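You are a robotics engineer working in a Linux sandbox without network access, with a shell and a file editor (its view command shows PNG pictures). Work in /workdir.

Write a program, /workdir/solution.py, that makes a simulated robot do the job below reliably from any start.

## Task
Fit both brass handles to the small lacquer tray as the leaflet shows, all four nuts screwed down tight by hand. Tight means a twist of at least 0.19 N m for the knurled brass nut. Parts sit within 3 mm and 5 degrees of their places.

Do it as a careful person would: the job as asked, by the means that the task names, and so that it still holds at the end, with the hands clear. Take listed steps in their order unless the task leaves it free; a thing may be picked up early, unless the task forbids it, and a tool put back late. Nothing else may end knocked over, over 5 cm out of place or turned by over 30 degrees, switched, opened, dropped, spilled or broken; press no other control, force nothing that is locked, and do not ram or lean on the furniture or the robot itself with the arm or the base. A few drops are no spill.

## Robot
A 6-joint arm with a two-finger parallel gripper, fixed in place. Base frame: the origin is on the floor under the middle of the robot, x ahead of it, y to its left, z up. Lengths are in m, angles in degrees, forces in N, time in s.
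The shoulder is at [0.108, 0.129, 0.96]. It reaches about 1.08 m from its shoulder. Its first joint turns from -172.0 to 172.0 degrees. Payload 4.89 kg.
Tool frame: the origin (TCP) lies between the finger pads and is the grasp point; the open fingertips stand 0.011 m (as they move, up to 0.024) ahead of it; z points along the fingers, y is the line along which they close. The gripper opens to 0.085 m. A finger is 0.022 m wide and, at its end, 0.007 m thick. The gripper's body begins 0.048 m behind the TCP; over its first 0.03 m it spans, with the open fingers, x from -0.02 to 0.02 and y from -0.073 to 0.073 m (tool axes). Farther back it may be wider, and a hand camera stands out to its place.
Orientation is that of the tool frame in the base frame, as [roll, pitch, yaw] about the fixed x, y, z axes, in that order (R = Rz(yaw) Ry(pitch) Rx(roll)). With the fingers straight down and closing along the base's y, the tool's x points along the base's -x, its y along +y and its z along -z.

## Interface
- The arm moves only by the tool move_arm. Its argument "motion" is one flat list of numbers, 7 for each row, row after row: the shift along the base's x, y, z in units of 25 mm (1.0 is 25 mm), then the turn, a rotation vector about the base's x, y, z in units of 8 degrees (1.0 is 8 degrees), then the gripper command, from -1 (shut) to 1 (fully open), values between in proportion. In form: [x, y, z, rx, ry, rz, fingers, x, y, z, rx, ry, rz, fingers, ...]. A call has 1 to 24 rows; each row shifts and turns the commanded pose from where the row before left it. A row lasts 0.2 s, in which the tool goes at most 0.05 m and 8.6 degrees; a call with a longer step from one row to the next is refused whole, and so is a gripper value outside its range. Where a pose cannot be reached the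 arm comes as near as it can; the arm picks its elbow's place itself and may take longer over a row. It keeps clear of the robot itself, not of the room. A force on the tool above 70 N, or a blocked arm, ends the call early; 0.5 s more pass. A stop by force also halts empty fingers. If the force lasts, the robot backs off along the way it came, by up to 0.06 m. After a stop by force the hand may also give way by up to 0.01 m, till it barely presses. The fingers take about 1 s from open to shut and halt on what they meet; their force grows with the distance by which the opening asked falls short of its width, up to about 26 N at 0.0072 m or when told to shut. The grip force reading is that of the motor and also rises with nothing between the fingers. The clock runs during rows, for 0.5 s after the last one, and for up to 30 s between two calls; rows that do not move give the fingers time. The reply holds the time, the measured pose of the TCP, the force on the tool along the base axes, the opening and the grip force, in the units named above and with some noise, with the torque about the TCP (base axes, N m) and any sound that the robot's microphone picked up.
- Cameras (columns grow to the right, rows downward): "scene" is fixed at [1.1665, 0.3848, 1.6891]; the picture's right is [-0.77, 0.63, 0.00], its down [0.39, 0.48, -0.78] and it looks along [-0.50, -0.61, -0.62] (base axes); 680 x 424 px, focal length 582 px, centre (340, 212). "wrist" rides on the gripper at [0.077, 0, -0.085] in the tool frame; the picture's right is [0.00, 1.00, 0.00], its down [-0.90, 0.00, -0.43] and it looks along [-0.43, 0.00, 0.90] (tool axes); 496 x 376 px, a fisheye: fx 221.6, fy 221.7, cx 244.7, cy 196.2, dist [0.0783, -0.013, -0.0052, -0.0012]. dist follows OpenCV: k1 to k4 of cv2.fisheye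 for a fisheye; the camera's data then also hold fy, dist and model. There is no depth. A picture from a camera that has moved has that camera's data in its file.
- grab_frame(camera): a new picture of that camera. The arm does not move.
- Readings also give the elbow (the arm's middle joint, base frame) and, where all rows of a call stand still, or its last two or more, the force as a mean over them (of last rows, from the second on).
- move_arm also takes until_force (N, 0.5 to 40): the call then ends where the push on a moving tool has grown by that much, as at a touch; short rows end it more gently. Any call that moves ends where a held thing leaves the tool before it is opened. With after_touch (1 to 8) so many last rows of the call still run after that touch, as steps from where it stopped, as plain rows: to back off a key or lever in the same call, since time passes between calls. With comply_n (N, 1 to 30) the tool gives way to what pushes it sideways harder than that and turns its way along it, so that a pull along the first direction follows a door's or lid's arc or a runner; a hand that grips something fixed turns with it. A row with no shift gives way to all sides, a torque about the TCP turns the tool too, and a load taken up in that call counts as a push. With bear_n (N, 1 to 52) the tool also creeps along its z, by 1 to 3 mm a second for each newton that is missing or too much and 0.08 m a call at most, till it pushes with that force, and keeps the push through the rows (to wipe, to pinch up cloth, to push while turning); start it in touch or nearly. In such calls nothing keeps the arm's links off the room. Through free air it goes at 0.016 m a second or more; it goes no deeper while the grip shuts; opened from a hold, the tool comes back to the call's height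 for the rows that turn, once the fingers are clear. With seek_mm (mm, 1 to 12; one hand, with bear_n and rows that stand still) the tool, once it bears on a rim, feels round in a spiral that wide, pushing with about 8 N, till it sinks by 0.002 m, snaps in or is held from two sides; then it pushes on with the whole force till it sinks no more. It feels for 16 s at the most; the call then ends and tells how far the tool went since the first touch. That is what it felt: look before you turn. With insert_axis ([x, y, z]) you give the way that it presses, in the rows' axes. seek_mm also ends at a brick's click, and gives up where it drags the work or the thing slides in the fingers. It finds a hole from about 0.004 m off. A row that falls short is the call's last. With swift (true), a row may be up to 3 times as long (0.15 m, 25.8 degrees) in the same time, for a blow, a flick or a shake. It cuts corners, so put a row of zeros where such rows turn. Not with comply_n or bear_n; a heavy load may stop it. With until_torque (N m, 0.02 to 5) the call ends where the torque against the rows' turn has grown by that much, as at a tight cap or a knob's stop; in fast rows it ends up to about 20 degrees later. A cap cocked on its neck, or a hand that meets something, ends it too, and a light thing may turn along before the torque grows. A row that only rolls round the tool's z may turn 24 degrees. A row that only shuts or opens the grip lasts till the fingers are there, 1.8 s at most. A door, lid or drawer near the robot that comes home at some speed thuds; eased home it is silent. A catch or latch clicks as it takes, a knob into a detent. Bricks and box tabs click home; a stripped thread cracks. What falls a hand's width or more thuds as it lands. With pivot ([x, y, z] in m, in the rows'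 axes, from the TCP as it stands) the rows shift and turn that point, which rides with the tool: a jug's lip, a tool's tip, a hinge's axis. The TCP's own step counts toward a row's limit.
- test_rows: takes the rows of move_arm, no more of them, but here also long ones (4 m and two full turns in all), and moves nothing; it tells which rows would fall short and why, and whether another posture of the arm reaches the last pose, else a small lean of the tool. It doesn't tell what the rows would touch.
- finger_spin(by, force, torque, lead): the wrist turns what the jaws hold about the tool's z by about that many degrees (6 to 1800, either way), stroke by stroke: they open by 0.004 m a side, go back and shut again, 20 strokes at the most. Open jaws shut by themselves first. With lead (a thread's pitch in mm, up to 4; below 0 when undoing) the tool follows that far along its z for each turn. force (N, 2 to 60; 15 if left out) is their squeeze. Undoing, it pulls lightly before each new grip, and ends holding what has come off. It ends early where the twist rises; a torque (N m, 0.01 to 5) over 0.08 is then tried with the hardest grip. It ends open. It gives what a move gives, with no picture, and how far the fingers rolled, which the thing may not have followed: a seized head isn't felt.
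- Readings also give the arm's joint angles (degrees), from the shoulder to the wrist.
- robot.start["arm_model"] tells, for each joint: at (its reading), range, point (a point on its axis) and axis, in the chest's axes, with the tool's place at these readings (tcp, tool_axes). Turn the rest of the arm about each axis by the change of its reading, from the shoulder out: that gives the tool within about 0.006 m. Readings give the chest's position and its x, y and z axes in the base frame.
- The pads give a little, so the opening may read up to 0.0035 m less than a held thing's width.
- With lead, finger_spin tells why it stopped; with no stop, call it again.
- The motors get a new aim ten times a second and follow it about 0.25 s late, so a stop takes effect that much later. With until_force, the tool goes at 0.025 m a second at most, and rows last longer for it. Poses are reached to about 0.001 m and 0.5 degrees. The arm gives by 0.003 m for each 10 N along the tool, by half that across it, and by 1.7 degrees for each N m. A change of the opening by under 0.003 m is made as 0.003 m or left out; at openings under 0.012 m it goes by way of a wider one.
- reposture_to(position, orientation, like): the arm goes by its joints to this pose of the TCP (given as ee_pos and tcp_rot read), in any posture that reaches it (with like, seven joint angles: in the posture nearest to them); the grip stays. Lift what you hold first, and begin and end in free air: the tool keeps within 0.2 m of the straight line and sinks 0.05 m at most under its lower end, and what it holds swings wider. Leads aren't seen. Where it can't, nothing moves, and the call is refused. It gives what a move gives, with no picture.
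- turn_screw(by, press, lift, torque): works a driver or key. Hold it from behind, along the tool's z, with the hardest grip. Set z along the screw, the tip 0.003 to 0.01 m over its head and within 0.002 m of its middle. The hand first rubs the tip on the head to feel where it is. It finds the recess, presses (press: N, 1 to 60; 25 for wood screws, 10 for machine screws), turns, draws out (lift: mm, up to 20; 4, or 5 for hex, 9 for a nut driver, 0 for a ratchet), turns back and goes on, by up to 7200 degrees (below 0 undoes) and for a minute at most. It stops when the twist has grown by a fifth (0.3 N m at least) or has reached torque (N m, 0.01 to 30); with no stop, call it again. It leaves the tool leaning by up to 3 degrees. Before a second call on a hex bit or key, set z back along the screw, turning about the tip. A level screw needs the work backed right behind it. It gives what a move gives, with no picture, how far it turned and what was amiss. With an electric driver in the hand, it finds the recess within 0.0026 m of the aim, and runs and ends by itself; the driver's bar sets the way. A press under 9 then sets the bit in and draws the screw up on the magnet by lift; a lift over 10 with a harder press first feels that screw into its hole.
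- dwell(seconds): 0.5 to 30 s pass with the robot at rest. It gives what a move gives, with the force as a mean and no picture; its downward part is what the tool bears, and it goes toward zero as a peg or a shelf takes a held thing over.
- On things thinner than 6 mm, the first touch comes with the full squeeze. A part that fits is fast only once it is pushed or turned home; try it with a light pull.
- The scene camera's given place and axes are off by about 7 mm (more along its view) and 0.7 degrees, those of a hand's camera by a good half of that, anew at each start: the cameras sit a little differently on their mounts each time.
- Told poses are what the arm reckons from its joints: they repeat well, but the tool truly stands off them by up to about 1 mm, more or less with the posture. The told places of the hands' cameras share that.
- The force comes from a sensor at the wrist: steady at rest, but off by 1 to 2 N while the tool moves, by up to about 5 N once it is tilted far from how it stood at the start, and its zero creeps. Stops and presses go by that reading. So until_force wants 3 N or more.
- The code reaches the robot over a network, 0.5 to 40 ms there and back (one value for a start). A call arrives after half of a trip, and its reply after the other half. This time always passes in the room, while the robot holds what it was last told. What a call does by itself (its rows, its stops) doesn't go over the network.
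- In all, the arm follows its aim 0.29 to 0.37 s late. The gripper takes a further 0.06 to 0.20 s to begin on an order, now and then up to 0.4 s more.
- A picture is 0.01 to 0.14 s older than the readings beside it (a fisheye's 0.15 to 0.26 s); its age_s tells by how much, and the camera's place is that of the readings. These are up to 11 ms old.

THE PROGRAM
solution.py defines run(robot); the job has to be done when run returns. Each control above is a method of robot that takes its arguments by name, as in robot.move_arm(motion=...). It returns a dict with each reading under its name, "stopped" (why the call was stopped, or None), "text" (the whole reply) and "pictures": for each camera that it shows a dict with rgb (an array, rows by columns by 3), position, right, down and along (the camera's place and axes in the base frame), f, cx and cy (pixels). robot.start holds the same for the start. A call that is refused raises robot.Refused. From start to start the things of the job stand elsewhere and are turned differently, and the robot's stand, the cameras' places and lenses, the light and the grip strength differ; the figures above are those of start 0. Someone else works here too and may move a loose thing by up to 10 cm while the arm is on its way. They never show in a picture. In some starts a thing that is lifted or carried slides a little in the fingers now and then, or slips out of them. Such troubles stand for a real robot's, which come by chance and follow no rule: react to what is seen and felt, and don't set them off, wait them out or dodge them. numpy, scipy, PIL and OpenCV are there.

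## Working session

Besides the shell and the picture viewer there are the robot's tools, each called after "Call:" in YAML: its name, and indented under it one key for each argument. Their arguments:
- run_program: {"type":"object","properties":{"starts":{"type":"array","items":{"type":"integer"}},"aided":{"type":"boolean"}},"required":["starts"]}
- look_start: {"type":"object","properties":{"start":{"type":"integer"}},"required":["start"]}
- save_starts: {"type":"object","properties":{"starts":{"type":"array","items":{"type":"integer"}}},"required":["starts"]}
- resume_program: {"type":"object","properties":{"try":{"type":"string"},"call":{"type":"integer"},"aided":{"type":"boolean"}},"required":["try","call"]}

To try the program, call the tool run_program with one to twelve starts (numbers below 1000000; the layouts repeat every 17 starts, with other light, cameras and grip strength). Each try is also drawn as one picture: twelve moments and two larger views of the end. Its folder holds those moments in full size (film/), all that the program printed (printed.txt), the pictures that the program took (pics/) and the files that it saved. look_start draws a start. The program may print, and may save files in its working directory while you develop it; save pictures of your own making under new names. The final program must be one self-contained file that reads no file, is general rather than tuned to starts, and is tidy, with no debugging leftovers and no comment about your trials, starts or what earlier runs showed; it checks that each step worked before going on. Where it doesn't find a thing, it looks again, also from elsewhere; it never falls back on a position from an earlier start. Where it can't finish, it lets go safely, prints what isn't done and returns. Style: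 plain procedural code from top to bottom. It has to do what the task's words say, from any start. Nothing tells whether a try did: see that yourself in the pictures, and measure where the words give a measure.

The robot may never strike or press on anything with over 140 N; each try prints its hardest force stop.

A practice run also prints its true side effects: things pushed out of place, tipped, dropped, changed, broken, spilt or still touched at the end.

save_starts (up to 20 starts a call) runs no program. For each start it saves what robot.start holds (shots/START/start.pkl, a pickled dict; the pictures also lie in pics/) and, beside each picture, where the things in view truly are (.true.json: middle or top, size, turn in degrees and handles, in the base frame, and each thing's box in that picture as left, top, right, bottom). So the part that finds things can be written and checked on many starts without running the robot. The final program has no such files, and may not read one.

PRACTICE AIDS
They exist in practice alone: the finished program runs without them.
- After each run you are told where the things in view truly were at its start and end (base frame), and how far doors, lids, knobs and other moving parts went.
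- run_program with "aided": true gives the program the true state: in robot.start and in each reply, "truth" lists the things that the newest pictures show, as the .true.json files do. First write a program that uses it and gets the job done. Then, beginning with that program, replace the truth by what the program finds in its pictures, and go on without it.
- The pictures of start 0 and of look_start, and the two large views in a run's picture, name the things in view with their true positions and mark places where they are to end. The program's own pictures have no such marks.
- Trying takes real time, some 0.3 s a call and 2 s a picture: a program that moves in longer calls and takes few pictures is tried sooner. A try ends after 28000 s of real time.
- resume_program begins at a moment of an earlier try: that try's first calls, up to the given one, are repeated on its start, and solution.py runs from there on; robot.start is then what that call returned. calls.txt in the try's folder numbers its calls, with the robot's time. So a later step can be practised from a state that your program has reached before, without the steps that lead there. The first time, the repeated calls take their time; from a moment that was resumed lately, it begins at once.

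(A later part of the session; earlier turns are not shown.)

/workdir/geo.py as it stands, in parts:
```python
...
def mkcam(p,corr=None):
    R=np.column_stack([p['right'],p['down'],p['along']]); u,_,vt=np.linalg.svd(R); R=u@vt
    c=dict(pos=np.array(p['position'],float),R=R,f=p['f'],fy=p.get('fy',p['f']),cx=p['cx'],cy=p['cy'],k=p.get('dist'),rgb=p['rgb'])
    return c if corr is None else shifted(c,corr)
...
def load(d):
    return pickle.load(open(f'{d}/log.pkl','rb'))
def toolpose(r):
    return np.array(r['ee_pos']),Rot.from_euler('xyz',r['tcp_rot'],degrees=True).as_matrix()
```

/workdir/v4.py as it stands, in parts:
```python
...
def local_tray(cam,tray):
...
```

Call:
run_program:
  starts: [2,7,12,13,14]
  aided: true

```text
start 2: the program ran to its end; ended at 3 s after 26 calls; force stops 0; side effects: none; picture: runs/019_start2/film.png
truly, at the start (base frame, m): small lacquer tray middle [0.195, -0.495, 0.809], turned 8.0 degrees; brass post middle [0.555, -0.353, 0.78], turned 74.0 degrees; brass post middle [0.58, -0.458, 0.788], turned -135.0 degrees; brass post middle [0.544, -0.447, 0.788], turned -171.0 degrees; brass post middle [0.56, -0.596, 0.788], turned 79.0 degrees; brass handle bar middle [0.505, -0.482, 0.783], turned -180.0 degrees; brass handle bar middle [0.451, -0.482, 0.783], turned -180.0 degrees; knurled brass nut middle [0.653, -0.355, 0.772], turned -90.0 degrees; knurled brass nut middle [0.618, -0.453, 0.78], turned 0.0 degrees; knurled brass nut middle [0.618, -0.511, 0.78], turned 0.0 degrees; knurled brass nut middle [0.627, -0.64, 0.773], turned -177.0 degrees; tray leaflet middle [0.261, -0.753, 0.893], turned -179.0 degrees
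truly, at the end (base frame, m): small lacquer tray middle [0.195, -0.495, 0.809], turned 8.0 degrees; brass post middle [0.555, -0.353, 0.78], turned 74.0 degrees; brass post middle [0.58, -0.458, 0.788], turned -135.0 degrees; brass post middle [0.544, -0.447, 0.788], turned -171.0 degrees; brass post middle [0.56, -0.596, 0.788], turned 79.0 degrees; brass handle bar middle [0.505, -0.482, 0.783], turned -180.0 degrees; brass handle bar middle [0.451, -0.482, 0.783], turned -180.0 degrees; knurled brass nut middle [0.653, -0.355, 0.772], turned -90.0 degrees; knurled brass nut middle [0.618, -0.453, 0.78], turned 0.0 degrees; knurled brass nut middle [0.618, -0.511, 0.78], turned 0.0 degrees; knurled brass nut middle [0.627, -0.64, 0.773], turned -177.0 degrees; tray leaflet middle [0.261, -0.753, 0.893], turned -179.0 degrees; handle parts board middle [0.535, -0.482, 0.77], turned -180.0 degrees; television remote middle [0.53, -0.719, 0.772], turned 90.0 degrees; yellow tulip middle [0.226, -0.908, 0.768], turned 5.0 degrees; teaspoon middle [-0.19, -0.69, 0.767], turned 80.0 degrees
st pose from here; it does with the tool turned by [-4.0, 30.0, 0.0] degrees about the base axes)", 'truth': [{'name': 'small lacquer tray', 'centre': [0.195, -0.495, 0.809], 'size': [0.36, 0.24, 0.098], 'yaw': 8.0, 'tilt': 0, 'foot_top_z': [0.76, 0.858]}, {'name': 'brass post', 'centre': [0.555, -0.353, 0.78], 'size': [0.018, 0.018, 0.04], 'yaw': 74.0, 'tilt': 0, 'foot_top_z': [0.76, 0.8]}, {'name': 'brass post', 'centre': [0.58, -0.458, 0.788], 'size': [0.018, 0.018, 0.04], 'yaw': -135.0, 'tilt': 0, 'foot_top_z': [0.768, 0.808]}, {'name': 'brass post', 'centre': [0.544, -0.447, 0.788], 'size': [0.018, 0.018, 0.04], 'yaw': -171.0, 'tilt': 0, 'foot_top_z': [0.768, 0.808]}, {'name': 'brass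 post', 'centre': [0.56, -0.596, 0.788], 'size': [0.018, 0.018, 0.04], 'yaw': 79.0, 'tilt': 0, 'foot_top_z': [0.768, 0.808]}, {'name': 'brass handle bar', 'centre': [0.505, -0.482, 0.783], 'size': [0.018, 0.23, 0.01], 'yaw': -180.0, 'tilt': 0, 'foot_top_z': [0.778, 0.788]}, {'name': 'brass handle bar', 'centre': [0.451, -0.482, 0.783], 'size': [0.018, 0.23, 0.01], 'yaw': -180.0, 'tilt': 0, 'foot_top_z': [0.778, 0.788]}, {'name': 'knurled brass nut', 'centre': [0.653, -0.355, 0.772], 'size': [0.026, 0.026, 0.024], 'yaw': -90.0, 'tilt': 0, 'foot_top_z': [0.76, 0.783]}, {'name': 'knurled brass nut', 'centre': [0.618, -0.453, 0.78], 'size': [0.026, 0.026, 0.024], 'yaw': 0.0, 'tilt': 0, 'foot_top_z': [0.768, 0.791]}, {'name': 'knurled brass nut', 'centre': [0.618, -0.511, 0.78], 'size': [0.026, 0.026, 0.024], 'yaw': 0.0, 'tilt': 0, 'foot_top_z': [0.768, 0.791]}, {'name': 'knurled brass nut', 'centre': [0.627, -0.64, 0.773], 'size': [0.026, 0.026, 0.024], 'yaw': -177.0, 'tilt': 153, 'foot_top_z': [0.754, 0.791]}, {'name': 'tray leaflet', 'centre': [0.261, -0.753, 0.893], 'size': [0.42, 0.193, 0.265], 'yaw': -179.0, 'tilt': 0, 'foot_top_z': [0.76, 1.025]}, {'name': 'handle parts board', 'centre': [0.535, -0.482, 0.77], 'size': [0.216, 0.236, 0.02], 'yaw': -180.0, 'tilt': 0, 'foot_top_z': [0.76, 0.78]}, {'name': 'television remote', 'centre': [0.53, -0.719, 0.772], 'size': [0.178, 0.048, 0.024], 'yaw': 90.0, 'tilt': 0, 'foot_top_z': [0.76, 0.784]}, {'name': 'yellow tulip', 'centre': [0.226, -0.908, 0.768], 'size': [0.294, 0.024, 0.025], 'yaw': 5.0, 'tilt': 18, 'foot_top_z': [0.748, 0.788]}, {'name': 'teaspoon', 'centre': [-0.19, -0.69, 0.767], 'size': [0.14, 0.029, 0.014], 'yaw': 80.0, 'tilt': 0, 'foot_top_z': [0.76, 0.774], 'handles': [[-0.193, -0.709, 0.767]]}], 'pictures': {}}

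start 7: the program ran to its end; ended at 4 s after 24 calls; force stops 0; side effects: none; picture: runs/019_start7/film.png
truly, at the start (base frame, m): small lacquer tray middle [0.196, -0.485, 0.809], turned 178.0 degrees; brass post middle [0.565, -0.329, 0.768], turned 4.0 degrees; brass post middle [0.555, -0.626, 0.768], turned -166.0 degrees; brass post middle [0.416, -0.45, 0.78], turned 147.0 degrees; brass post middle [0.54, -0.483, 0.788], turned 118.0 degrees; brass handle bar middle [0.505, -0.482, 0.783], turned 180.0 degrees; brass handle bar middle [0.451, -0.482, 0.783], turned 180.0 degrees; knurled brass nut middle [0.618, -0.395, 0.78], turned 0.0 degrees; knurled brass nut middle [0.641, -0.449, 0.78], turned 173.0 degrees; knurled brass nut middle [0.634, -0.524, 0.78], turned 25.0 degrees; knurled brass nut middle [0.618, -0.569, 0.78], turned 0.0 degrees; tray leaflet middle [0.181, -0.738, 0.893], turned -177.0 degrees; teaspoon middle [-0.19, -0.69, 0.767], turned 80.0 degrees
truly, at the end (base frame, m): small lacquer tray middle [0.196, -0.485, 0.809], turned 178.0 degrees; brass post middle [0.565, -0.329, 0.768], turned 4.0 degrees; brass post middle [0.555, -0.626, 0.768], turned -166.0 degrees; brass post middle [0.416, -0.45, 0.78], turned 147.0 degrees; brass post middle [0.54, -0.483, 0.788], turned 118.0 degrees; brass handle bar middle [0.505, -0.482, 0.783], turned 180.0 degrees; brass handle bar middle [0.451, -0.482, 0.783], turned 180.0 degrees; knurled brass nut middle [0.618, -0.395, 0.78], turned 0.0 degrees; knurled brass nut middle [0.641, -0.449, 0.78], turned 173.0 degrees; knurled brass nut middle [0.634, -0.524, 0.78], turned 25.0 degrees; knurled brass nut middle [0.618, -0.569, 0.78], turned 0.0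 degrees; tray leaflet middle [0.181, -0.738, 0.893], turned -177.0 degrees; handle parts board middle [0.535, -0.482, 0.77], turned 180.0 degrees; remote power key middle [0.521, -0.651, 0.784], slid to -0.0 (shut 0.0, open 0.002); remote louder key middle [0.519, -0.685, 0.784], slid to -0.0 (shut 0.0, open 0.002); remote quieter key middle [0.519, -0.709, 0.784], slid to -0.0 (shut 0.0, open 0.002)
truly, parts that move: remote power key slides from 0 (shut) to 2 (open) mm: -0 at the start, -0 to -0 on the way, -0 at the end; remote louder key slides from 0 (shut) to 2 (open) mm: -0 at the start, -0 to -0 on the way, -0 at the end; remote channel key slides from 0 (shut) to 2 (open) mm: -0 at the start, -0 to -0 on the way, -0 at the end; remote quieter key slides from 0 (shut) to 2 (open) mm: -0 at the start, -0 to -0 on the way, -0 at the end
 base axes)", 'truth': [{'name': 'small lacquer tray', 'centre': [0.196, -0.485, 0.809], 'size': [0.36, 0.24, 0.098], 'yaw': 178.0, 'tilt': 0, 'foot_top_z': [0.76, 0.858]}, {'name': 'brass post', 'centre': [0.565, -0.329, 0.768], 'size': [0.018, 0.018, 0.04], 'yaw': 4.0, 'tilt': 90, 'foot_top_z': [0.757, 0.78]}, {'name': 'brass post', 'centre': [0.555, -0.626, 0.768], 'size': [0.018, 0.018, 0.04], 'yaw': -166.0, 'tilt': 90, 'foot_top_z': [0.757, 0.78]}, {'name': 'brass post', 'centre': [0.416, -0.45, 0.78], 'size': [0.018, 0.018, 0.04], 'yaw': 147.0, 'tilt': 0, 'foot_top_z': [0.76, 0.8]}, {'name': 'brass post', 'centre': [0.54, -0.483, 0.788], 'size': [0.018, 0.018, 0.04], 'yaw': 118.0, 'tilt': 0, 'foot_top_z': [0.768, 0.808]}, {'name': 'brass handle bar', 'centre': [0.505, -0.482, 0.783], 'size': [0.018, 0.23, 0.01], 'yaw': 180.0, 'tilt': 0, 'foot_top_z': [0.778, 0.788]}, {'name': 'brass handle bar', 'centre': [0.451, -0.482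, 0.783], 'size': [0.018, 0.23, 0.01], 'yaw': 180.0, 'tilt': 0, 'foot_top_z': [0.778, 0.788]}, {'name': 'knurled brass nut', 'centre': [0.618, -0.395, 0.78], 'size': [0.026, 0.026, 0.024], 'yaw': 0.0, 'tilt': 0, 'foot_top_z': [0.768, 0.791]}, {'name': 'knurled brass nut', 'centre': [0.641, -0.449, 0.78], 'size': [0.026, 0.026, 0.024], 'yaw': 173.0, 'tilt': 0, 'foot_top_z': [0.768, 0.791]}, {'name': 'knurled brass nut', 'centre': [0.634, -0.524, 0.78], 'size': [0.026, 0.026, 0.024], 'yaw': 25.0, 'tilt': 0, 'foot_top_z': [0.768, 0.791]}, {'name': 'knurled brass nut', 'centre': [0.618, -0.569, 0.78], 'size': [0.026, 0.026, 0.024], 'yaw': 0.0, 'tilt': 0, 'foot_top_z': [0.768, 0.791]}, {'name': 'tray leaflet', 'centre': [0.181, -0.738, 0.893], 'size': [0.42, 0.193, 0.265], 'yaw': -177.0, 'tilt': 0, 'foot_top_z': [0.76, 1.025]}, {'name': 'handle parts board', 'centre': [0.535, -0.482, 0.77], 'size': [0.216, 0.236, 0.02], 'yaw': 180.0, 'tilt': 0, 'foot_top_z': [0.76, 0.78]}, {'name': 'remote power key', 'centre': [0.521, -0.651, 0.784], 'handles': [[0.521, -0.651, 0.786]], 'moves': 'slides', 'axis': [0.0, 0.0, -1.0], 'now': -0.0, 'shut_open': [0.0, 0.002]}, {'name': 'remote louder key', 'centre': [0.519, -0.685, 0.784], 'handles': [[0.519, -0.685, 0.786]], 'moves': 'slides', 'axis': [0.0, 0.0, -1.0], 'now': -0.0, 'shut_open': [0.0, 0.002]}, {'name': 'remote channel key', 'centre': [0.539, -0.685, 0.784], 'handles': [[0.539, -0.685, 0.786]], 'moves': 'slides', 'axis': [0.0, 0.0, -1.0], 'now': -0.0, 'shut_open': [0.0, 0.002]}], 'pictures': {}}

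start 12: the program ran to its end; ended at 5 s after 58 calls; force stops 0; side effects: none; picture: runs/019_start12/film.png
truly, at the start (base frame, m): small lacquer tray middle [0.109, -0.513, 0.809], turned -178.0 degrees; brass post middle [0.528, -0.374, 0.788], turned 40.0 degrees; brass post middle [0.367, -0.503, 0.78], turned 54.0 degrees; brass post middle [0.368, -0.462, 0.78], turned 171.0 degrees; brass post middle [0.492, -0.584, 0.788], turned 18.0 degrees; brass handle bar middle [0.455, -0.482, 0.783], turned 180.0 degrees; brass handle bar middle [0.401, -0.482, 0.783], turned 180.0 degrees; knurled brass nut middle [0.576, -0.351, 0.775], turned 140.0 degrees; knurled brass nut middle [0.607, -0.462, 0.775], turned -86.0 degrees; knurled brass nut middle [0.568, -0.511, 0.78], turned 0.0 degrees; knurled brass nut middle [0.559, -0.595, 0.78], turned -170.0 degrees; tray leaflet middle [0.174, -0.766, 0.893], turned -179.0 degrees; teaspoon middle [-0.24, -0.69, 0.767], turned 80.0 degrees; tumbler middle [-0.08, -0.92, 0.806], turned 180.0 degrees; milk jug middle [-0.23, -0.89, 0.81], turned -180.0 degrees; right table drawer middle [-0.2, -0.51, 0.65], slid to 0.0 (shut 0.0, open 0.33)
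truly, at the end (base frame, m): small lacquer tray middle [0.109, -0.513, 0.809], turned -178.0 degrees; brass post middle [0.528, -0.374, 0.788], turned 40.0 degrees; brass post middle [0.367, -0.503, 0.78], turned 54.0 degrees; brass post middle [0.368, -0.462, 0.78], turned 171.0 degrees; brass post middle [0.492, -0.584, 0.788], turned 18.0 degrees; brass handle bar middle [0.455, -0.482, 0.783], turned 180.0 degrees; brass handle bar middle [0.401, -0.482, 0.783], turned 180.0 degrees; knurled brass nut middle [0.576, -0.351, 0.775], turned 140.0 degrees; knurled brass nut middle [0.607, -0.462, 0.775], turned -86.0 degrees; knurled brass nut middle [0.568, -0.511, 0.78], turned 0.0 degrees; knurled brass nut middle [0.559, -0.595, 0.78], turned -170.0 degrees; tray leaflet middle [0.174, -0.766, 0.893], turned -179.0 degrees; handle parts board middle [0.485, -0.482, 0.77], turned 180.0 degrees; teaspoon middle [-0.24, -0.69, 0.767], turned 80.0 degrees; remote power key middle [0.472, -0.65, 0.784], slid to -0.0 (shut 0.0, open 0.002); right table drawer middle [-0.2, -0.51, 0.65], slid to 0.0 (shut 0.0, open 0.33)
truly, parts that move: right table drawer slides from 0 (shut) to 330 (open) mm: 0 at the start, 0 to 0 on the way, 0 at the end; remote power key slides from 0 (shut) to 2 (open) mm: -0 at the start, -0 to -0 on the way, -0 at the end
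and 0.0 degrees; no clear posture reaches the last pose from here)", 'truth': [{'name': 'small lacquer tray', 'centre': [0.109, -0.513, 0.809], 'size': [0.36, 0.24, 0.098], 'yaw': -178.0, 'tilt': 0, 'foot_top_z': [0.76, 0.858]}, {'name': 'brass post', 'centre': [0.528, -0.374, 0.788], 'size': [0.018, 0.018, 0.04], 'yaw': 40.0, 'tilt': 0, 'foot_top_z': [0.768, 0.808]}, {'name': 'brass post', 'centre': [0.367, -0.503, 0.78], 'size': [0.018, 0.018, 0.04], 'yaw': 54.0, 'tilt': 0, 'foot_top_z': [0.76, 0.8]}, {'name': 'brass post', 'centre': [0.368, -0.462, 0.78], 'size': [0.018, 0.018, 0.04], 'yaw': 171.0, 'tilt': 0, 'foot_top_z': [0.76, 0.8]}, {'name': 'brass post', 'centre': [0.492, -0.584, 0.788], 'size': [0.018, 0.018, 0.04], 'yaw': 18.0, 'tilt': 0, 'foot_top_z': [0.768, 0.808]}, {'name': 'brass handle bar', 'centre': [0.455, -0.482, 0.783], 'size': [0.018, 0.23, 0.01], 'yaw': 180.0, 'tilt': 0, 'foot_top_z': [0.778, 0.788]}, {'name': 'brass handle bar', 'centre': [0.401, -0.482, 0.783], 'size': [0.018, 0.23, 0.01], 'yaw': 180.0, 'tilt': 0, 'foot_top_z': [0.778, 0.788]}, {'name': 'knurled brass nut', 'centre': [0.576, -0.351, 0.775], 'size': [0.026, 0.026, 0.024], 'yaw': 140.0, 'tilt': 22, 'foot_top_z': [0.758, 0.793]}, {'name': 'knurled brass nut', 'centre': [0.607, -0.462, 0.775], 'size': [0.026, 0.026, 0.024], 'yaw': -86.0, 'tilt': 25, 'foot_top_z': [0.758, 0.793]}, {'name': 'knurled brass nut', 'centre': [0.568, -0.511, 0.78], 'size': [0.026, 0.026, 0.024], 'yaw': 0.0, 'tilt': 0, 'foot_top_z': [0.768, 0.791]}, {'name': 'knurled brass nut', 'centre': [0.559, -0.595, 0.78], 'size': [0.026, 0.026, 0.024], 'yaw': -170.0, 'tilt': 0, 'foot_top_z': [0.768, 0.791]}, {'name': 'tray leaflet', 'centre': [0.174, -0.766, 0.893], 'size': [0.42, 0.193, 0.265], 'yaw': -179.0, 'tilt':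 0, 'foot_top_z': [0.76, 1.025]}, {'name': 'handle parts board', 'centre': [0.485, -0.482, 0.77], 'size': [0.216, 0.236, 0.02], 'yaw': 180.0, 'tilt': 0, 'foot_top_z': [0.76, 0.78]}, {'name': 'teaspoon', 'centre': [-0.24, -0.69, 0.767], 'size': [0.14, 0.029, 0.014], 'yaw': 80.0, 'tilt': 0, 'foot_top_z': [0.76, 0.774], 'handles': [[-0.243, -0.709, 0.767]]}, {'name': 'right table drawer', 'centre': [-0.2, -0.51, 0.65], 'handles': [[-0.2, -0.31, 0.667]], 'moves': 'slides', 'axis': [0.0, 1.0, 0.0], 'now': 0.0, 'shut_open': [0.0, 0.33]}, {'name': 'yellow tulip', 'centre': [0.176, -0.908, 0.768], 'size': [0.294, 0.024, 0.025], 'yaw': 5.0, 'tilt': 18, 'foot_top_z': [0.748, 0.788]}], 'pictures': {}}

start 13: the program ran to its end; ended at 4 s after 32 calls; force stops 0; side effects: none; picture: runs/019_start13/film.png
truly, at the start (base frame, m): small lacquer tray middle [0.161, -0.477, 0.809], turned -176.0 degrees; brass post middle [0.535, -0.401, 0.788], turned 100.0 degrees; brass post middle [0.525, -0.36, 0.788], turned -73.0 degrees; brass post middle [0.551, -0.517, 0.788], turned -6.0 degrees; brass post middle [0.528, -0.483, 0.788], turned -32.0 degrees; brass handle bar middle [0.49, -0.471, 0.783], turned -178.0 degrees; brass handle bar middle [0.436, -0.472, 0.783], turned -178.0 degrees; knurled brass nut middle [0.6, -0.381, 0.78], turned 2.0 degrees; knurled brass nut middle [0.671, -0.439, 0.772], turned 15.0 degrees; knurled brass nut middle [0.673, -0.499, 0.772], turned -41.0 degrees; knurled brass nut middle [0.614, -0.569, 0.78], turned 96.0 degrees; handle parts board middle [0.52, -0.47, 0.77], turned -178.0 degrees; remote power key middle [0.522, -0.65, 0.784], slid to -0.0 (shut 0.0, open 0.002); left table drawer middle [0.55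, -0.51, 0.65], slid to 0.0 (shut 0.0, open 0.33)
truly, at the end (base frame, m): small lacquer tray middle [0.161, -0.477, 0.809], turned -176.0 degrees; brass post middle [0.535, -0.401, 0.788], turned 100.0 degrees; brass post middle [0.525, -0.36, 0.788], turned -73.0 degrees; brass post middle [0.551, -0.517, 0.788], turned -6.0 degrees; brass post middle [0.528, -0.483, 0.788], turned -32.0 degrees; brass handle bar middle [0.49, -0.471, 0.783], turned -178.0 degrees; brass handle bar middle [0.436, -0.472, 0.783], turned -178.0 degrees; knurled brass nut middle [0.6, -0.381, 0.78], turned 2.0 degrees; knurled brass nut middle [0.671, -0.439, 0.772], turned 15.0 degrees; knurled brass nut middle [0.673, -0.499, 0.772], turned -41.0 degrees; knurled brass nut middle [0.614, -0.569, 0.78], turned 96.0 degrees; tray leaflet middle [0.25, -0.748, 0.893], turned 176.0 degrees; handle parts board middle [0.52, -0.47, 0.77], turned -178.0 degrees; remote power key middle [0.522, -0.65, 0.784], slid to -0.0 (shut 0.0, open 0.002); teaspoon middle [-0.19, -0.69, 0.767], turned 80.0 degrees; remote louder key middle [0.52, -0.684, 0.784], slid to -0.0 (shut 0.0, open 0.002)
truly, parts that move: remote power key slides from 0 (shut) to 2 (open) mm: -0 at the start, -0 to -0 on the way, -0 at the end; left table drawer slides from 0 (shut) to 330 (open) mm: 0 at the start, 0 to 0 on the way, 0 at the end; remote louder key slides from 0 (shut) to 2 (open) mm: -0 at the start, -0 to -0 on the way, -0 at the end
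sture reaches the last pose from here)", 'would fall short': "row 1 (row 1: the arm would meet the robot's body; short by 0.123 m and 0.0 degrees; no clear posture reaches the last pose from here)", 'truth': [{'name': 'small lacquer tray', 'centre': [0.161, -0.477, 0.809], 'size': [0.36, 0.24, 0.098], 'yaw': -176.0, 'tilt': 0, 'foot_top_z': [0.76, 0.858]}, {'name': 'brass post', 'centre': [0.535, -0.401, 0.788], 'size': [0.018, 0.018, 0.04], 'yaw': 100.0, 'tilt': 0, 'foot_top_z': [0.768, 0.808]}, {'name': 'brass post', 'centre': [0.525, -0.36, 0.788], 'size': [0.018, 0.018, 0.04], 'yaw': -73.0, 'tilt': 0, 'foot_top_z': [0.768, 0.808]}, {'name': 'brass post', 'centre': [0.551, -0.517, 0.788], 'size': [0.018, 0.018, 0.04], 'yaw': -6.0, 'tilt': 0, 'foot_top_z': [0.768, 0.808]}, {'name': 'brass post', 'centre': [0.528, -0.483, 0.788], 'size': [0.018, 0.018, 0.04], 'yaw': -32.0, 'tilt': 0, 'foot_top_z': [0.768, 0.808]}, {'name': 'brass handle bar', 'centre': [0.49, -0.471, 0.783], 'size': [0.018, 0.23, 0.01], 'yaw': -178.0, 'tilt': 0, 'foot_top_z': [0.778, 0.788]}, {'name': 'brass handle bar', 'centre': [0.436, -0.472, 0.783], 'size': [0.018, 0.23, 0.01], 'yaw': -178.0, 'tilt': 0, 'foot_top_z': [0.778, 0.788]}, {'name': 'knurled brass nut', 'centre': [0.6, -0.381, 0.78], 'size': [0.026, 0.026, 0.024], 'yaw': 2.0, 'tilt': 0, 'foot_top_z': [0.768, 0.791]}, {'name': 'knurled brass nut', 'centre': [0.671, -0.439, 0.772], 'size': [0.026, 0.026, 0.024], 'yaw': 15.0, 'tilt': 180, 'foot_top_z': [0.76, 0.783]}, {'name': 'knurled brass nut', 'centre': [0.673, -0.499, 0.772], 'size': [0.026, 0.026, 0.024], 'yaw': -41.0, 'tilt': 180, 'foot_top_z': [0.76, 0.783]}, {'name': 'knurled brass nut', 'centre': [0.614, -0.569, 0.78], 'size': [0.026, 0.026, 0.024], 'yaw': 96.0, 'tilt': 0, 'foot_top_z':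 [0.768, 0.791]}, {'name': 'tray leaflet', 'centre': [0.25, -0.748, 0.893], 'size': [0.42, 0.193, 0.265], 'yaw': 176.0, 'tilt': 0, 'foot_top_z': [0.76, 1.025]}, {'name': 'handle parts board', 'centre': [0.52, -0.47, 0.77], 'size': [0.216, 0.236, 0.02], 'yaw': -178.0, 'tilt': 0, 'foot_top_z': [0.76, 0.78]}, {'name': 'remote power key', 'centre': [0.522, -0.65, 0.784], 'handles': [[0.522, -0.65, 0.786]], 'moves': 'slides', 'axis': [0.0, 0.0, -1.0], 'now': -0.0, 'shut_open': [0.0, 0.002]}, {'name': 'remote louder key', 'centre': [0.52, -0.684, 0.784], 'handles': [[0.52, -0.684, 0.786]], 'moves': 'slides', 'axis': [0.0, 0.0, -1.0], 'now': -0.0, 'shut_open': [0.0, 0.002]}], 'pictures': {}}

start 14: the program ran to its end; ended at 3 s after 30 calls; force stops 0; side effects: none; picture: runs/019_start14/film.png
truly, at the start (base frame, m): small lacquer tray middle [0.167, -0.436, 0.809], turned -175.0 degrees; brass post middle [0.582, -0.368, 0.788], turned 175.0 degrees; brass post middle [0.569, -0.415, 0.788], turned -155.0 degrees; brass post middle [0.671, -0.342, 0.768], turned 91.0 degrees; brass post middle [0.563, -0.519, 0.788], turned 0.0 degrees; brass handle bar middle [0.505, -0.432, 0.783], turned 180.0 degrees; brass handle bar middle [0.451, -0.432, 0.783], turned 180.0 degrees; knurled brass nut middle [0.574, -0.303, 0.776], turned 0.0 degrees; knurled brass nut middle [0.618, -0.403, 0.78], turned 0.0 degrees; knurled brass nut middle [0.582, -0.481, 0.78], turned -111.0 degrees; knurled brass nut middle [0.667, -0.514, 0.773], turned -110.0 degrees; handle parts board middle [0.535, -0.432, 0.77], turned -180.0 degrees
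truly, at the end (base frame, m): small lacquer tray middle [0.167, -0.436, 0.809], turned -175.0 degrees; brass post middle [0.582, -0.368, 0.788], turned 175.0 degrees; brass post middle [0.569, -0.415, 0.788], turned -155.0 degrees; brass post middle [0.671, -0.342, 0.768], turned 91.0 degrees; brass post middle [0.563, -0.519, 0.788], turned 0.0 degrees; brass handle bar middle [0.505, -0.432, 0.783], turned 180.0 degrees; brass handle bar middle [0.451, -0.432, 0.783], turned 180.0 degrees; knurled brass nut middle [0.574, -0.303, 0.776], turned 0.0 degrees; knurled brass nut middle [0.618, -0.403, 0.78], turned 0.0 degrees; knurled brass nut middle [0.582, -0.481, 0.78], turned -111.0 degrees; knurled brass nut middle [0.667, -0.514, 0.773], turned -110.0 degrees; tray leaflet middle [0.114, -0.704, 0.893], turned -178.0 degrees; handle parts board middle [0.535, -0.432, 0.77], turned -180.0 degrees; remote power key middle [0.522, -0.6, 0.784], slid to -0.0 (shut 0.0, open 0.002); right table drawer middle [-0.15, -0.46, 0.65], slid to 0.0 (shut 0.0, open 0.33); teaspoon middle [-0.19, -0.64, 0.767], turned 80.0 degrees
truly, parts that move: remote power key slides from 0 (shut) to 2 (open) mm: -0 at the start, -0 to -0 on the way, -0 at the end; right table drawer slides from 0 (shut) to 330 (open) mm: 0 at the start, 0 to 0 on the way, 0 at the end
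ast pose from here)", 'truth': [{'name': 'small lacquer tray', 'centre': [0.167, -0.436, 0.809], 'size': [0.36, 0.24, 0.098], 'yaw': -175.0, 'tilt': 0, 'foot_top_z': [0.76, 0.858]}, {'name': 'brass post', 'centre': [0.582, -0.368, 0.788], 'size': [0.018, 0.018, 0.04], 'yaw': 175.0, 'tilt': 0, 'foot_top_z': [0.768, 0.808]}, {'name': 'brass post', 'centre': [0.569, -0.415, 0.788], 'size': [0.018, 0.018, 0.04], 'yaw': -155.0, 'tilt': 0, 'foot_top_z': [0.768, 0.808]}, {'name': 'brass post', 'centre': [0.671, -0.342, 0.768], 'size': [0.018, 0.018, 0.04], 'yaw': 91.0, 'tilt': 90, 'foot_top_z': [0.757, 0.78]}, {'name': 'brass post', 'centre': [0.563, -0.519, 0.788], 'size': [0.018, 0.018, 0.04], 'yaw': 0.0, 'tilt': 0, 'foot_top_z': [0.768, 0.808]}, {'name': 'brass handle bar', 'centre': [0.505, -0.432, 0.783], 'size': [0.018, 0.23, 0.01], 'yaw': 180.0, 'tilt': 0, 'foot_top_z': [0.778, 0.788]}, {'name': 'brass handle bar', 'centre': [0.451, -0.432, 0.783], 'size': [0.018, 0.23, 0.01], 'yaw': 180.0, 'tilt': 0, 'foot_top_z': [0.778, 0.788]}, {'name': 'knurled brass nut', 'centre': [0.574, -0.303, 0.776], 'size': [0.026, 0.026, 0.024], 'yaw': 0.0, 'tilt': 25, 'foot_top_z': [0.76, 0.792]}, {'name': 'knurled brass nut', 'centre': [0.618, -0.403, 0.78], 'size': [0.026, 0.026, 0.024], 'yaw': 0.0, 'tilt': 0, 'foot_top_z': [0.768, 0.791]}, {'name': 'knurled brass nut', 'centre': [0.582, -0.481, 0.78], 'size': [0.026, 0.026, 0.024], 'yaw': -111.0, 'tilt': 0, 'foot_top_z': [0.768, 0.791]}, {'name': 'knurled brass nut', 'centre': [0.667, -0.514, 0.773], 'size': [0.026, 0.026, 0.024], 'yaw': -110.0, 'tilt': 86, 'foot_top_z': [0.756, 0.789]}, {'name': 'tray leaflet', 'centre': [0.114, -0.704, 0.893], 'size': [0.42, 0.193, 0.265], 'yaw': -178.0, 'tilt': 0, 'foot_top_z': [0.76, 1.025]}, {'name':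 'handle parts board', 'centre': [0.535, -0.432, 0.77], 'size': [0.216, 0.236, 0.02], 'yaw': -180.0, 'tilt': 0, 'foot_top_z': [0.76, 0.78]}, {'name': 'remote power key', 'centre': [0.522, -0.6, 0.784], 'handles': [[0.522, -0.6, 0.786]], 'moves': 'slides', 'axis': [0.0, 0.0, -1.0], 'now': -0.0, 'shut_open': [0.0, 0.002]}, {'name': 'right table drawer', 'centre': [-0.15, -0.46, 0.65], 'handles': [[-0.15, -0.26, 0.667]], 'moves': 'slides', 'axis': [0.0, 1.0, 0.0], 'now': 0.0, 'shut_open': [0.0, 0.33]}, {'name': 'teaspoon', 'centre': [-0.19, -0.64, 0.767], 'size': [0.14, 0.029, 0.014], 'yaw': 80.0, 'tilt': 0, 'foot_top_z': [0.76, 0.774], 'handles': [[-0.193, -0.659, 0.767]]}], 'pictures': {}}
```

```bash
cd /workdir && for s in 2 7 12 13 14; do echo -n "$s "; head -c 200 runs/019_start$s/printed.txt | head -1; done; sed -n 2p runs/019_start2/printed.txt | head -c 500
```

```text
2 {-30: 0.065, 0: 0.0, 15: 0.0, 30: 0.0, 40: 0.0}
7 {-30: 0.06, 0: 0.0, 15: 0.0, 30: 0.0, 40: 0.0}
12 {-30: 0.095, 0: 0.05, 15: 0.06, 30: 0.015, 40: 0.0}
13 {-30: 0.095, 0: 0.0, 15: 0.01, 30: 0.0, 40: 0.0}
14 {-30: 0.095, 0: 0.0, 15: 0.0, 30: 0.0, 40: 0.0}
{'stopped': None, 'text': "would fall short: row 1 (row 1: the arm would meet the robot's body; short by 0.073 m and 0.0 degrees; no clear posture reaches the last pose from here; it does with the tool turned by [-4.0, 30.0, 0.0] degrees about the base axes)", 'would fall short': "row 1 (row 1: the arm would meet the robot's body; short by 0.073 m and 0.0 degrees; no clear posture reaches the last pose from here; it does with the tool turned by [-4.0, 30.0, 0.0] degrees about the base axes)", 't
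```

```bash
cd /workdir && ls runs/012_start0 runs/015_start0; cut -c1-230 runs/012_start0/printed.txt | head -24; echo; cut -c1-170 runs/015_start0/printed.txt | tail -12; echo; sed -n '86,96p' runs/012_start0/calls.txt | cut -c1-250; python -c "
import pickle; d=pickle.load(open('shots/0/start.pkl','rb')); print(d.keys()); print(d['arm_model']); print({k:v for k,v in d['pictures']['wrist'].items() if k!='rgb'})"
```

```text
runs/012_start0:
calls.txt
film
film.png
pics
printed.txt
solution.py

runs/015_start0:
calls.txt
film
film.png
pics
printed.txt
solution.py
5 [ 0.1 -0.3 -0.3] [0.4834, -0.3245, 0.8854] [0.3, 0.3, 0.3] [0.5, 0.1, 0.1] 0.0256 True
  up [0.4833, -0.3243, 0.8913] [0.1, -0.4, -1.1] None
4 [0.2 0.6 0.3] [0.4827, -0.3235, 0.885] [0.2, 0.8, -0.1] [0.5, 0.7, 0.2] 0.0256 True
  up [0.4826, -0.3232, 0.8909] [0.4, 0.2, -1.2] None
3.2 [-0.1  0.2  0.2] [0.4816, -0.3238, 0.8849] [0.3, -0.4, 0.6] [0.4, -0.2, 0.0] 0.0256 True
  up [0.4813, -0.3237, 0.8909] [0.3, 0.1, -0.8] None
2.6 [0.7 0.3 0.1] [0.4818, -0.3237, 0.8852] [0.9, -0.4, 0.7] [0.6, -0.2, 0.7] 0.0256 True
  up [0.4817, -0.3234, 0.8913] [0.4, -0.2, -0.9] None
2.2 [-0.3  0.1  0.4] [0.4801, -0.3238, 0.8851] [-0.2, -0.3, 0.1] [0.0, -0.4, -0.1] 0.0256 True
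  up [0.4802, -0.3237, 0.891] [0.1, 0.2, -0.5] None
1.8 [-0.   0.6 -0.4] [0.4802, -0.3237, 0.8851] [-0.3, 0.0, 0.3] [-0.3, -0.1, 0.3] 0.0256 True
  up [0.4801, -0.3238, 0.8914] [0.6, 0.2, -1.1] None
1.4 [-0.3  0.3  0. ] [0.4787, -0.324, 0.8833] [0.1, 0.4, -0.7] [0.5, 0.3, -0.4] 0.0256 True
  up [0.4788, -0.324, 0.8834] [-0.1, 0.7, 0.7] stopped in row 3: the force on the tool changed by as much as was asked; the commanded pose now lies on the row's line, as far along as the tool got
spin 258.9 [0.4792, -0.3244, 0.8816] [-179.5, 0.0, -24.5] [-0.3, 0.2, -0.5] [-0.04, -0.05, 0.03] 0.0384 0.0 mean force: [-0.28, 0.27, -0.58] | fingers rolled: 1020.0 | strokes: 7
spin 280.5 [0.4791, -0.3243, 0.882] [-179.5, -0.1, 5.4] [-0.5, 0.1, -0.1] [-0.04, -0.08, 0.02] 0.0384 0.1 mean force: [-0.08, -0.1, -0.14] | fingers rolled: 90.0 | strokes: 2
grip 284.8 [0.4791, -0.3245, 0.8815] [-180.0, -0.1, 95.4] [2.9, 0.5, -0.1] [-0.11, -0.04, 0.01] 0.0256 26.1 mean force: [2.07, 0.54, -0.13]
tw 286.1 [0.4791, -0.3245, 0.8815] [179.9, -0.1, 93.4] [4.7, 0.1, 0.0] [-0.04, 0.01, 0.04] 0.0256 26.2 mean force: [5.17, 0.14, 0.2]
tw 287.3 [0.479, -0.3245, 0.8815] [179.9, -0.1, 91.5] [5.4, 0.1, 0.0] [-0.03, 0.09, 0.04] 0.0256 25.6 mean force: [5.07, 0.13, 0.04]
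tw 288.6 [0.479, -0.3245, 0.8815] [179.9, -0.1, 89.4] [5.2, 0.5, -0.2] [-0.07, 0.07, 0.03] 0.0256 25.3 mean force: [5.21, 0.5, -0.24]
tw 289.8 [0.4789, -0.3245, 0.8815] [179.9, -0.1, 87.4] [5.0, 0.5, -0.7] [-0.07, 0.04, 0.04] 0.0256 25.8 mean force: [5.2, 0.4, -0.49]
tw 291.0 [0.4789, -0.3245, 0.8815] [179.9, -0.1, 85.4] [4.6, 0.6, -0.4] [-0.08, -0.01, 0.04] 0.0256 25.9 mean force: [4.8, 0.46, -0.23]
tw 292.3 [0.4789, -0.3245, 0.8815] [179.9, -0.1, 83.5] [5.2, 0.9, -0.4] [-0.12, 0.05, 0.02] 0.0256 26.2 mean force: [5.11, 0.71, -0.32]
tw 293.5 [0.4788, -0.3245, 0.8815] [179.9, -0.1, 81.3] [5.2, 0.4, -0.3] [-0.06, 0.06, 0.02] 0.0256 26.3 mean force: [5.28, 0.34, -0.35]

22 [2.9, 2.2, 0.0] 0.08 0.1 0.1 [-179.4, -34.9, 129.7] 0.0256 None
23 [2.4, 1.1, 0.2] 0.21 0.22 0.11 [179.8, -34.7, 130.2] 0.0252 None
24 [0.5, 1.6, 0.7] 0.42 0.38 0.09 [179.7, -35.0, 130.6] 0.0256 None
25 [1.2, 2.2, 0.6] 0.47 0.39 0.15 [-180.0, -34.8, 130.6] 0.0256 None
26 [0.6, 1.6, 0.0] 0.43 0.33 0.15 [-180.0, -35.4, 130.7] 0.0256 None
27 [1.2, 1.8, 0.3] 0.44 0.36 0.13 [179.8, -35.3, 130.6] 0.0256 None
28 [0.5, 2.2, 0.3] 0.45 0.34 0.17 [-180.0, -35.1, 130.7] 0.0256 None
grip 361.3 [0.4815, -0.3235, 0.878] [179.9, -35.0, -169.9] [0.7, 1.1, 0.6] [-0.15, 0.02, 0.07] 0.0404 0.0 mean force: [0.49, 1.12, 0.45]
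spin 379.1 [0.4785, -0.3241, 0.8775] [-179.5, -0.1, 95.5] [0.7, 0.5, 0.3] [-0.07, 0.11, 0.03] 0.038 0.0 mean force: [0.39, 0.25, 0.05] | fingers rolled: 0.0 | strokes: 2 
spin 391.2 [0.4785, -0.3242, 0.8775] [-179.4, -0.1, 93.8] [0.2, 0.6, 0.1] [-0.09, 0.03, 0.02] 0.038 0.1 mean force: [0.25, 0.35, 0.17] | fingers rolled: 0.0 | strokes: 2 
spin 401.2 [0.4782, -0.3233, 0.8774] [-179.8, 0.7, 4.0] [0.2, 0.7, 0.0] [-0.1, 0.03, 0.04] 0.038 0.1 mean force: [0.27, 0.44, 0.13] | fingers rolled: 90.0 | strokes: 2
spin 416.5 [0.4781, -0.323, 0.8772] [180.0, 0.5, -25.4] [0.0, 0.3, 0.0] [-0.06, -0.01, 0.0] 0.0384 0.1 mean force: [-0.13, 0.24, 0.26] | fingers rolled: 90.0 | strokes: 2

86 118.8 s dwell
87 119.8 s move_arm
88 120.9 s move_arm
89 121.9 s move_arm
90 123.0 s move_arm
91 124.0 s move_arm
92 125.0 s move_arm
93 126.9 s move_arm
94 128.2 s move_arm
95 130.0 s move_arm
96 131.0 s move_arm
dict_keys(['stopped', 'text', 't', 'ee_pos', 'tcp_rot', 'ft_force', 'ft_torque', 'opening', 'grasp_force', 'joint angles', 'elbow', 'chest position', 'chest axes', 'pictures', 'arm_model'])
{'at': [-20.31, -1.08, 0.0, 96.31, 95.24, 90.01, -20.31], 'range': [[-170.0, 170.0], [-95.0, 112.0], [0.0, 0.0], [2.0, 164.0], [-66.0, 273.0], [-170.0, 170.0], [-175.0, 175.0]], 'point': [[0.06, 0.0, 0.0], [0.1079, 0.1294, 0.0], [0.1079, 0.1294, 0.0], [0.0549, 0.0093, 0.4249], [0.421, -0.1262, 0.3892], [0.4651, -0.0071, 0.3892], [0.5589, -0.0418, 0.2892]], 'axis': [[0.0, 0.0, 1.0], [0.3471, 0.9378, 0.0], [0.0, 0.0, 0.0], [0.3471, 0.9378, 0.0], [-0.3471, -0.9378, 0.0], [-0.9378, 0.3471, -0.0001], [0.0001, -0.0001, -1.0]], 'slides': [False, False, False, False, False, False, False], 'tcp': [0.5589, -0.0418, 0.1471], 'tool_axes': [[-1.0, 0.0001, -0.0001], [0.0001, 1.0, -0.0001], [0.0001, -0.0001, -1.0]]}
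{'position': array([ 0.4825, -0.0418,  1.1916]), 'right': array([-1.e-04,  1.e+00,  6.e-04]), 'down': array([ 9.020e-01, -1.000e-04,  4.318e-01]), 'along': array([ 4.318e-01,  5.000e-04, -9.020e-01]), 'f': 221.6, 'cx': 244.7, 'cy': 196.2, 'fy': 221.7, 'dist': array([ 0.0783, -0.013 , -0.0052, -0.0012]), 'model': 'fisheye', 'age_s': 0.206}
```

```bash
cd /workdir && cat runs/012_start0/solution.py | tail -28; cat runs/015_start0/solution.py | tail -32; cut -c1-120 runs/015_start0/printed.txt | sed -n '1,8p'; python - <<'E'
from geo import *
for d in ['017_start1','017_start12','018_start0','018_start9','018_start14']:
    D=load('runs/'+d); l=D['log'][3]; p,R=toolpose(l['r']); c=mkcam(l['pic']); print(d,(R.T@(c['pos']-p)).round(4),(R.T@c['R'][:,2]).round(3),(R.T@c['R'][:,0]).round(3),c['f'],c['cx'],c['cy'],c['rgb'].shape)
E
```

```text
        t=s+np.array(o)/1000
        settle(robot,np.array([*t,ztouch+.004]),R)
        r=call(robot,'',[[0,0,-.04,0,0,0,-1]]*10,until_force=3)
        print(np.round(o,1),r['ee_pos'],r['ft_force'],r['ft_torque'],bool(r['stopped']))
        if not r['stopped']:
            n=int((P()[2]-zseat+.004)/.003)
            r=call(robot,'seat',[[0,0,-.12,0,0,0,-1]]*n,until_force=4)
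            return t
        call(robot,'',[[0,0,(ztouch+.004-P()[2])/.025,0,0,0,-1]])
def run(robot):
    S['r']=robot.dwell(seconds=.5); S['g']=-1
    R=down(95.3)
    s=np.array([.4784,-.3240])
    for o in (5,4,3.2,2.6,2.2,1.8,1.4,1.0):
        t=s+[o/1000,0]
        e=settle(robot,np.array([*t,.889]),R)
        r=call(robot,'',[[0,0,-.04,0,0,0,-1]]*9,until_force=3)
        r2=still(robot,3,'')
        print(o,e[1],r['ee_pos'],r['ft_force'],r2['ft_force'],r2['opening'],bool(r['stopped']))
        r=call(robot,'',[[0,0,.04,0,0,0,-1]]*6,until_force=4)
        print('  up',r['ee_pos'],r['ft_force'],r['stopped'])
        if r['stopped']: break
    call(robot,'',[[0,0,-.04,0,0,0,-1]]*3,until_force=3)
    r=show('spin',robot.finger_spin(by=1800,lead=1.5,torque=.25))
    r=show('spin',robot.finger_spin(by=90,lead=1.5,torque=.3))
    go(robot,[*s,P()[2]],R,G(.036)); grip(robot,-1)
    for i in range(8): call(robot,'tw',[[0,0,0,0,0,-.25,-1],[0]*6+[-1],[0]*6+[-1]])
    grip(robot,G(.036)); go(robot,[*s,.93],R)
def track(robot,poses,tag='',**kw):
    p0,R0=pose(S['r']); rr=[]
    for p,R,g in poses:
        if p is None: rr.append([0]*6+[g])
        else: rr+=rows(p0,R0,p,R,g); p0,R0=np.array(p),R
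        S['g']=g
    return call(robot,tag,rr,**kw)
def run(robot):
    S['r']=robot.dwell(seconds=.5); S['g']=-1
    s=np.array([.4784,-.3240])
    grip(robot,G(.04)); go(robot,[*s,.92])
    tau=35
    def at(yaw,z):
        R=down(yaw,tau); return np.array([*s,z])-R@[-.011,0,.0225],R
    p,R=at(190,.89); go(robot,p,R); 
    z=.857
    p,R=at(190,z); go(robot,p,R,step=.01)
    def twist(r):
        p,R=pose(r); return (np.array(r['ft_torque'])+np.cross(p-[*s,.855],r['ft_force']))[2]
    for k in range(29):
        zz=max(z-k*.00025,.853)
        r2=track(robot,[(*at(190,zz),G(.036)),(None,None,-1)]+[(*at(y,zz),-1) for y in np.arange(182.5,129,-7.5)])
        r4=robot.dwell(seconds=.5)
        r3=grip(robot,G(.036),'')
        if k>19: print(k,r2['ft_force'],twist(r2).round(2),twist(r4).round(2),twist(r3).round(2),r2['tcp_rot'],r2['opening'],str(r2['stopped'])[:16])
        y=S['r']['tcp_rot'][2]%360
        track(robot,[(*at(y,zz),G(.036)) for y in np.linspace(y,190,9)[1:]])
    grip(robot,G(.04)); go(robot,[*s,.91]);go(robot,[*s,.91],down(95))
    go(robot,[*s,.8775],down(95),step=.01);
    for t in (.2,.3,.4,.6):
        show('spin',robot.finger_spin(by=90,lead=1.5,torque=t))
    go(robot,[*s,.93])
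grip 131.1 [0.4777, -0.3248, 0.8839] [179.9, 0.2, 95.0] [0.4, -0.3, -0.1] [0.02, 0.06, 0.01] 0.0404 0.1 mean force: [1.2
20 [-1.1, 3.8, -0.2] 0.17 0.16 0.14 [-180.0, -34.7, 130.1] 0.0252 None
21 [1.2, 2.1, 0.3] 0.15 0.14 0.13 [179.8, -34.9, 130.3] 0.0256 None
22 [2.9, 2.2, 0.0] 0.08 0.1 0.1 [-179.4, -34.9, 129.7] 0.0256 None
23 [2.4, 1.1, 0.2] 0.21 0.22 0.11 [179.8, -34.7, 130.2] 0.0252 None
24 [0.5, 1.6, 0.7] 0.42 0.38 0.09 [179.7, -35.0, 130.6] 0.0256 None
25 [1.2, 2.2, 0.6] 0.47 0.39 0.15 [-180.0, -34.8, 130.6] 0.0256 None
26 [0.6, 1.6, 0.0] 0.43 0.33 0.15 [-180.0, -35.4, 130.7] 0.0256 None
017_start1 [ 0.077   0.0005 -0.0847] [-0.429 -0.     0.903] [0. 1. 0.] 221.6 244.7 196.2 (376, 496, 3)
017_start12 [ 0.0766  0.0005 -0.0845] [-0.431 -0.002  0.903] [0.001 1.    0.003] 221.6 244.7 196.2 (376, 496, 3)
018_start0 [ 0.0769  0.0001 -0.0844] [-0.43   0.001  0.903] [ 0.     1.    -0.001] 221.6 244.7 196.2 (376, 496, 3)
018_start9 [ 0.0741 -0.0004 -0.0799] [-0.43  -0.001  0.903] [-0.001  1.     0.   ] 221.6 244.7 196.2 (376, 496, 3)
018_start14 [ 0.0766 -0.0003 -0.0845] [-0.431 -0.001  0.902] [-0.001  1.     0.001] 221.6 244.7 196.2 (376, 496, 3)
```

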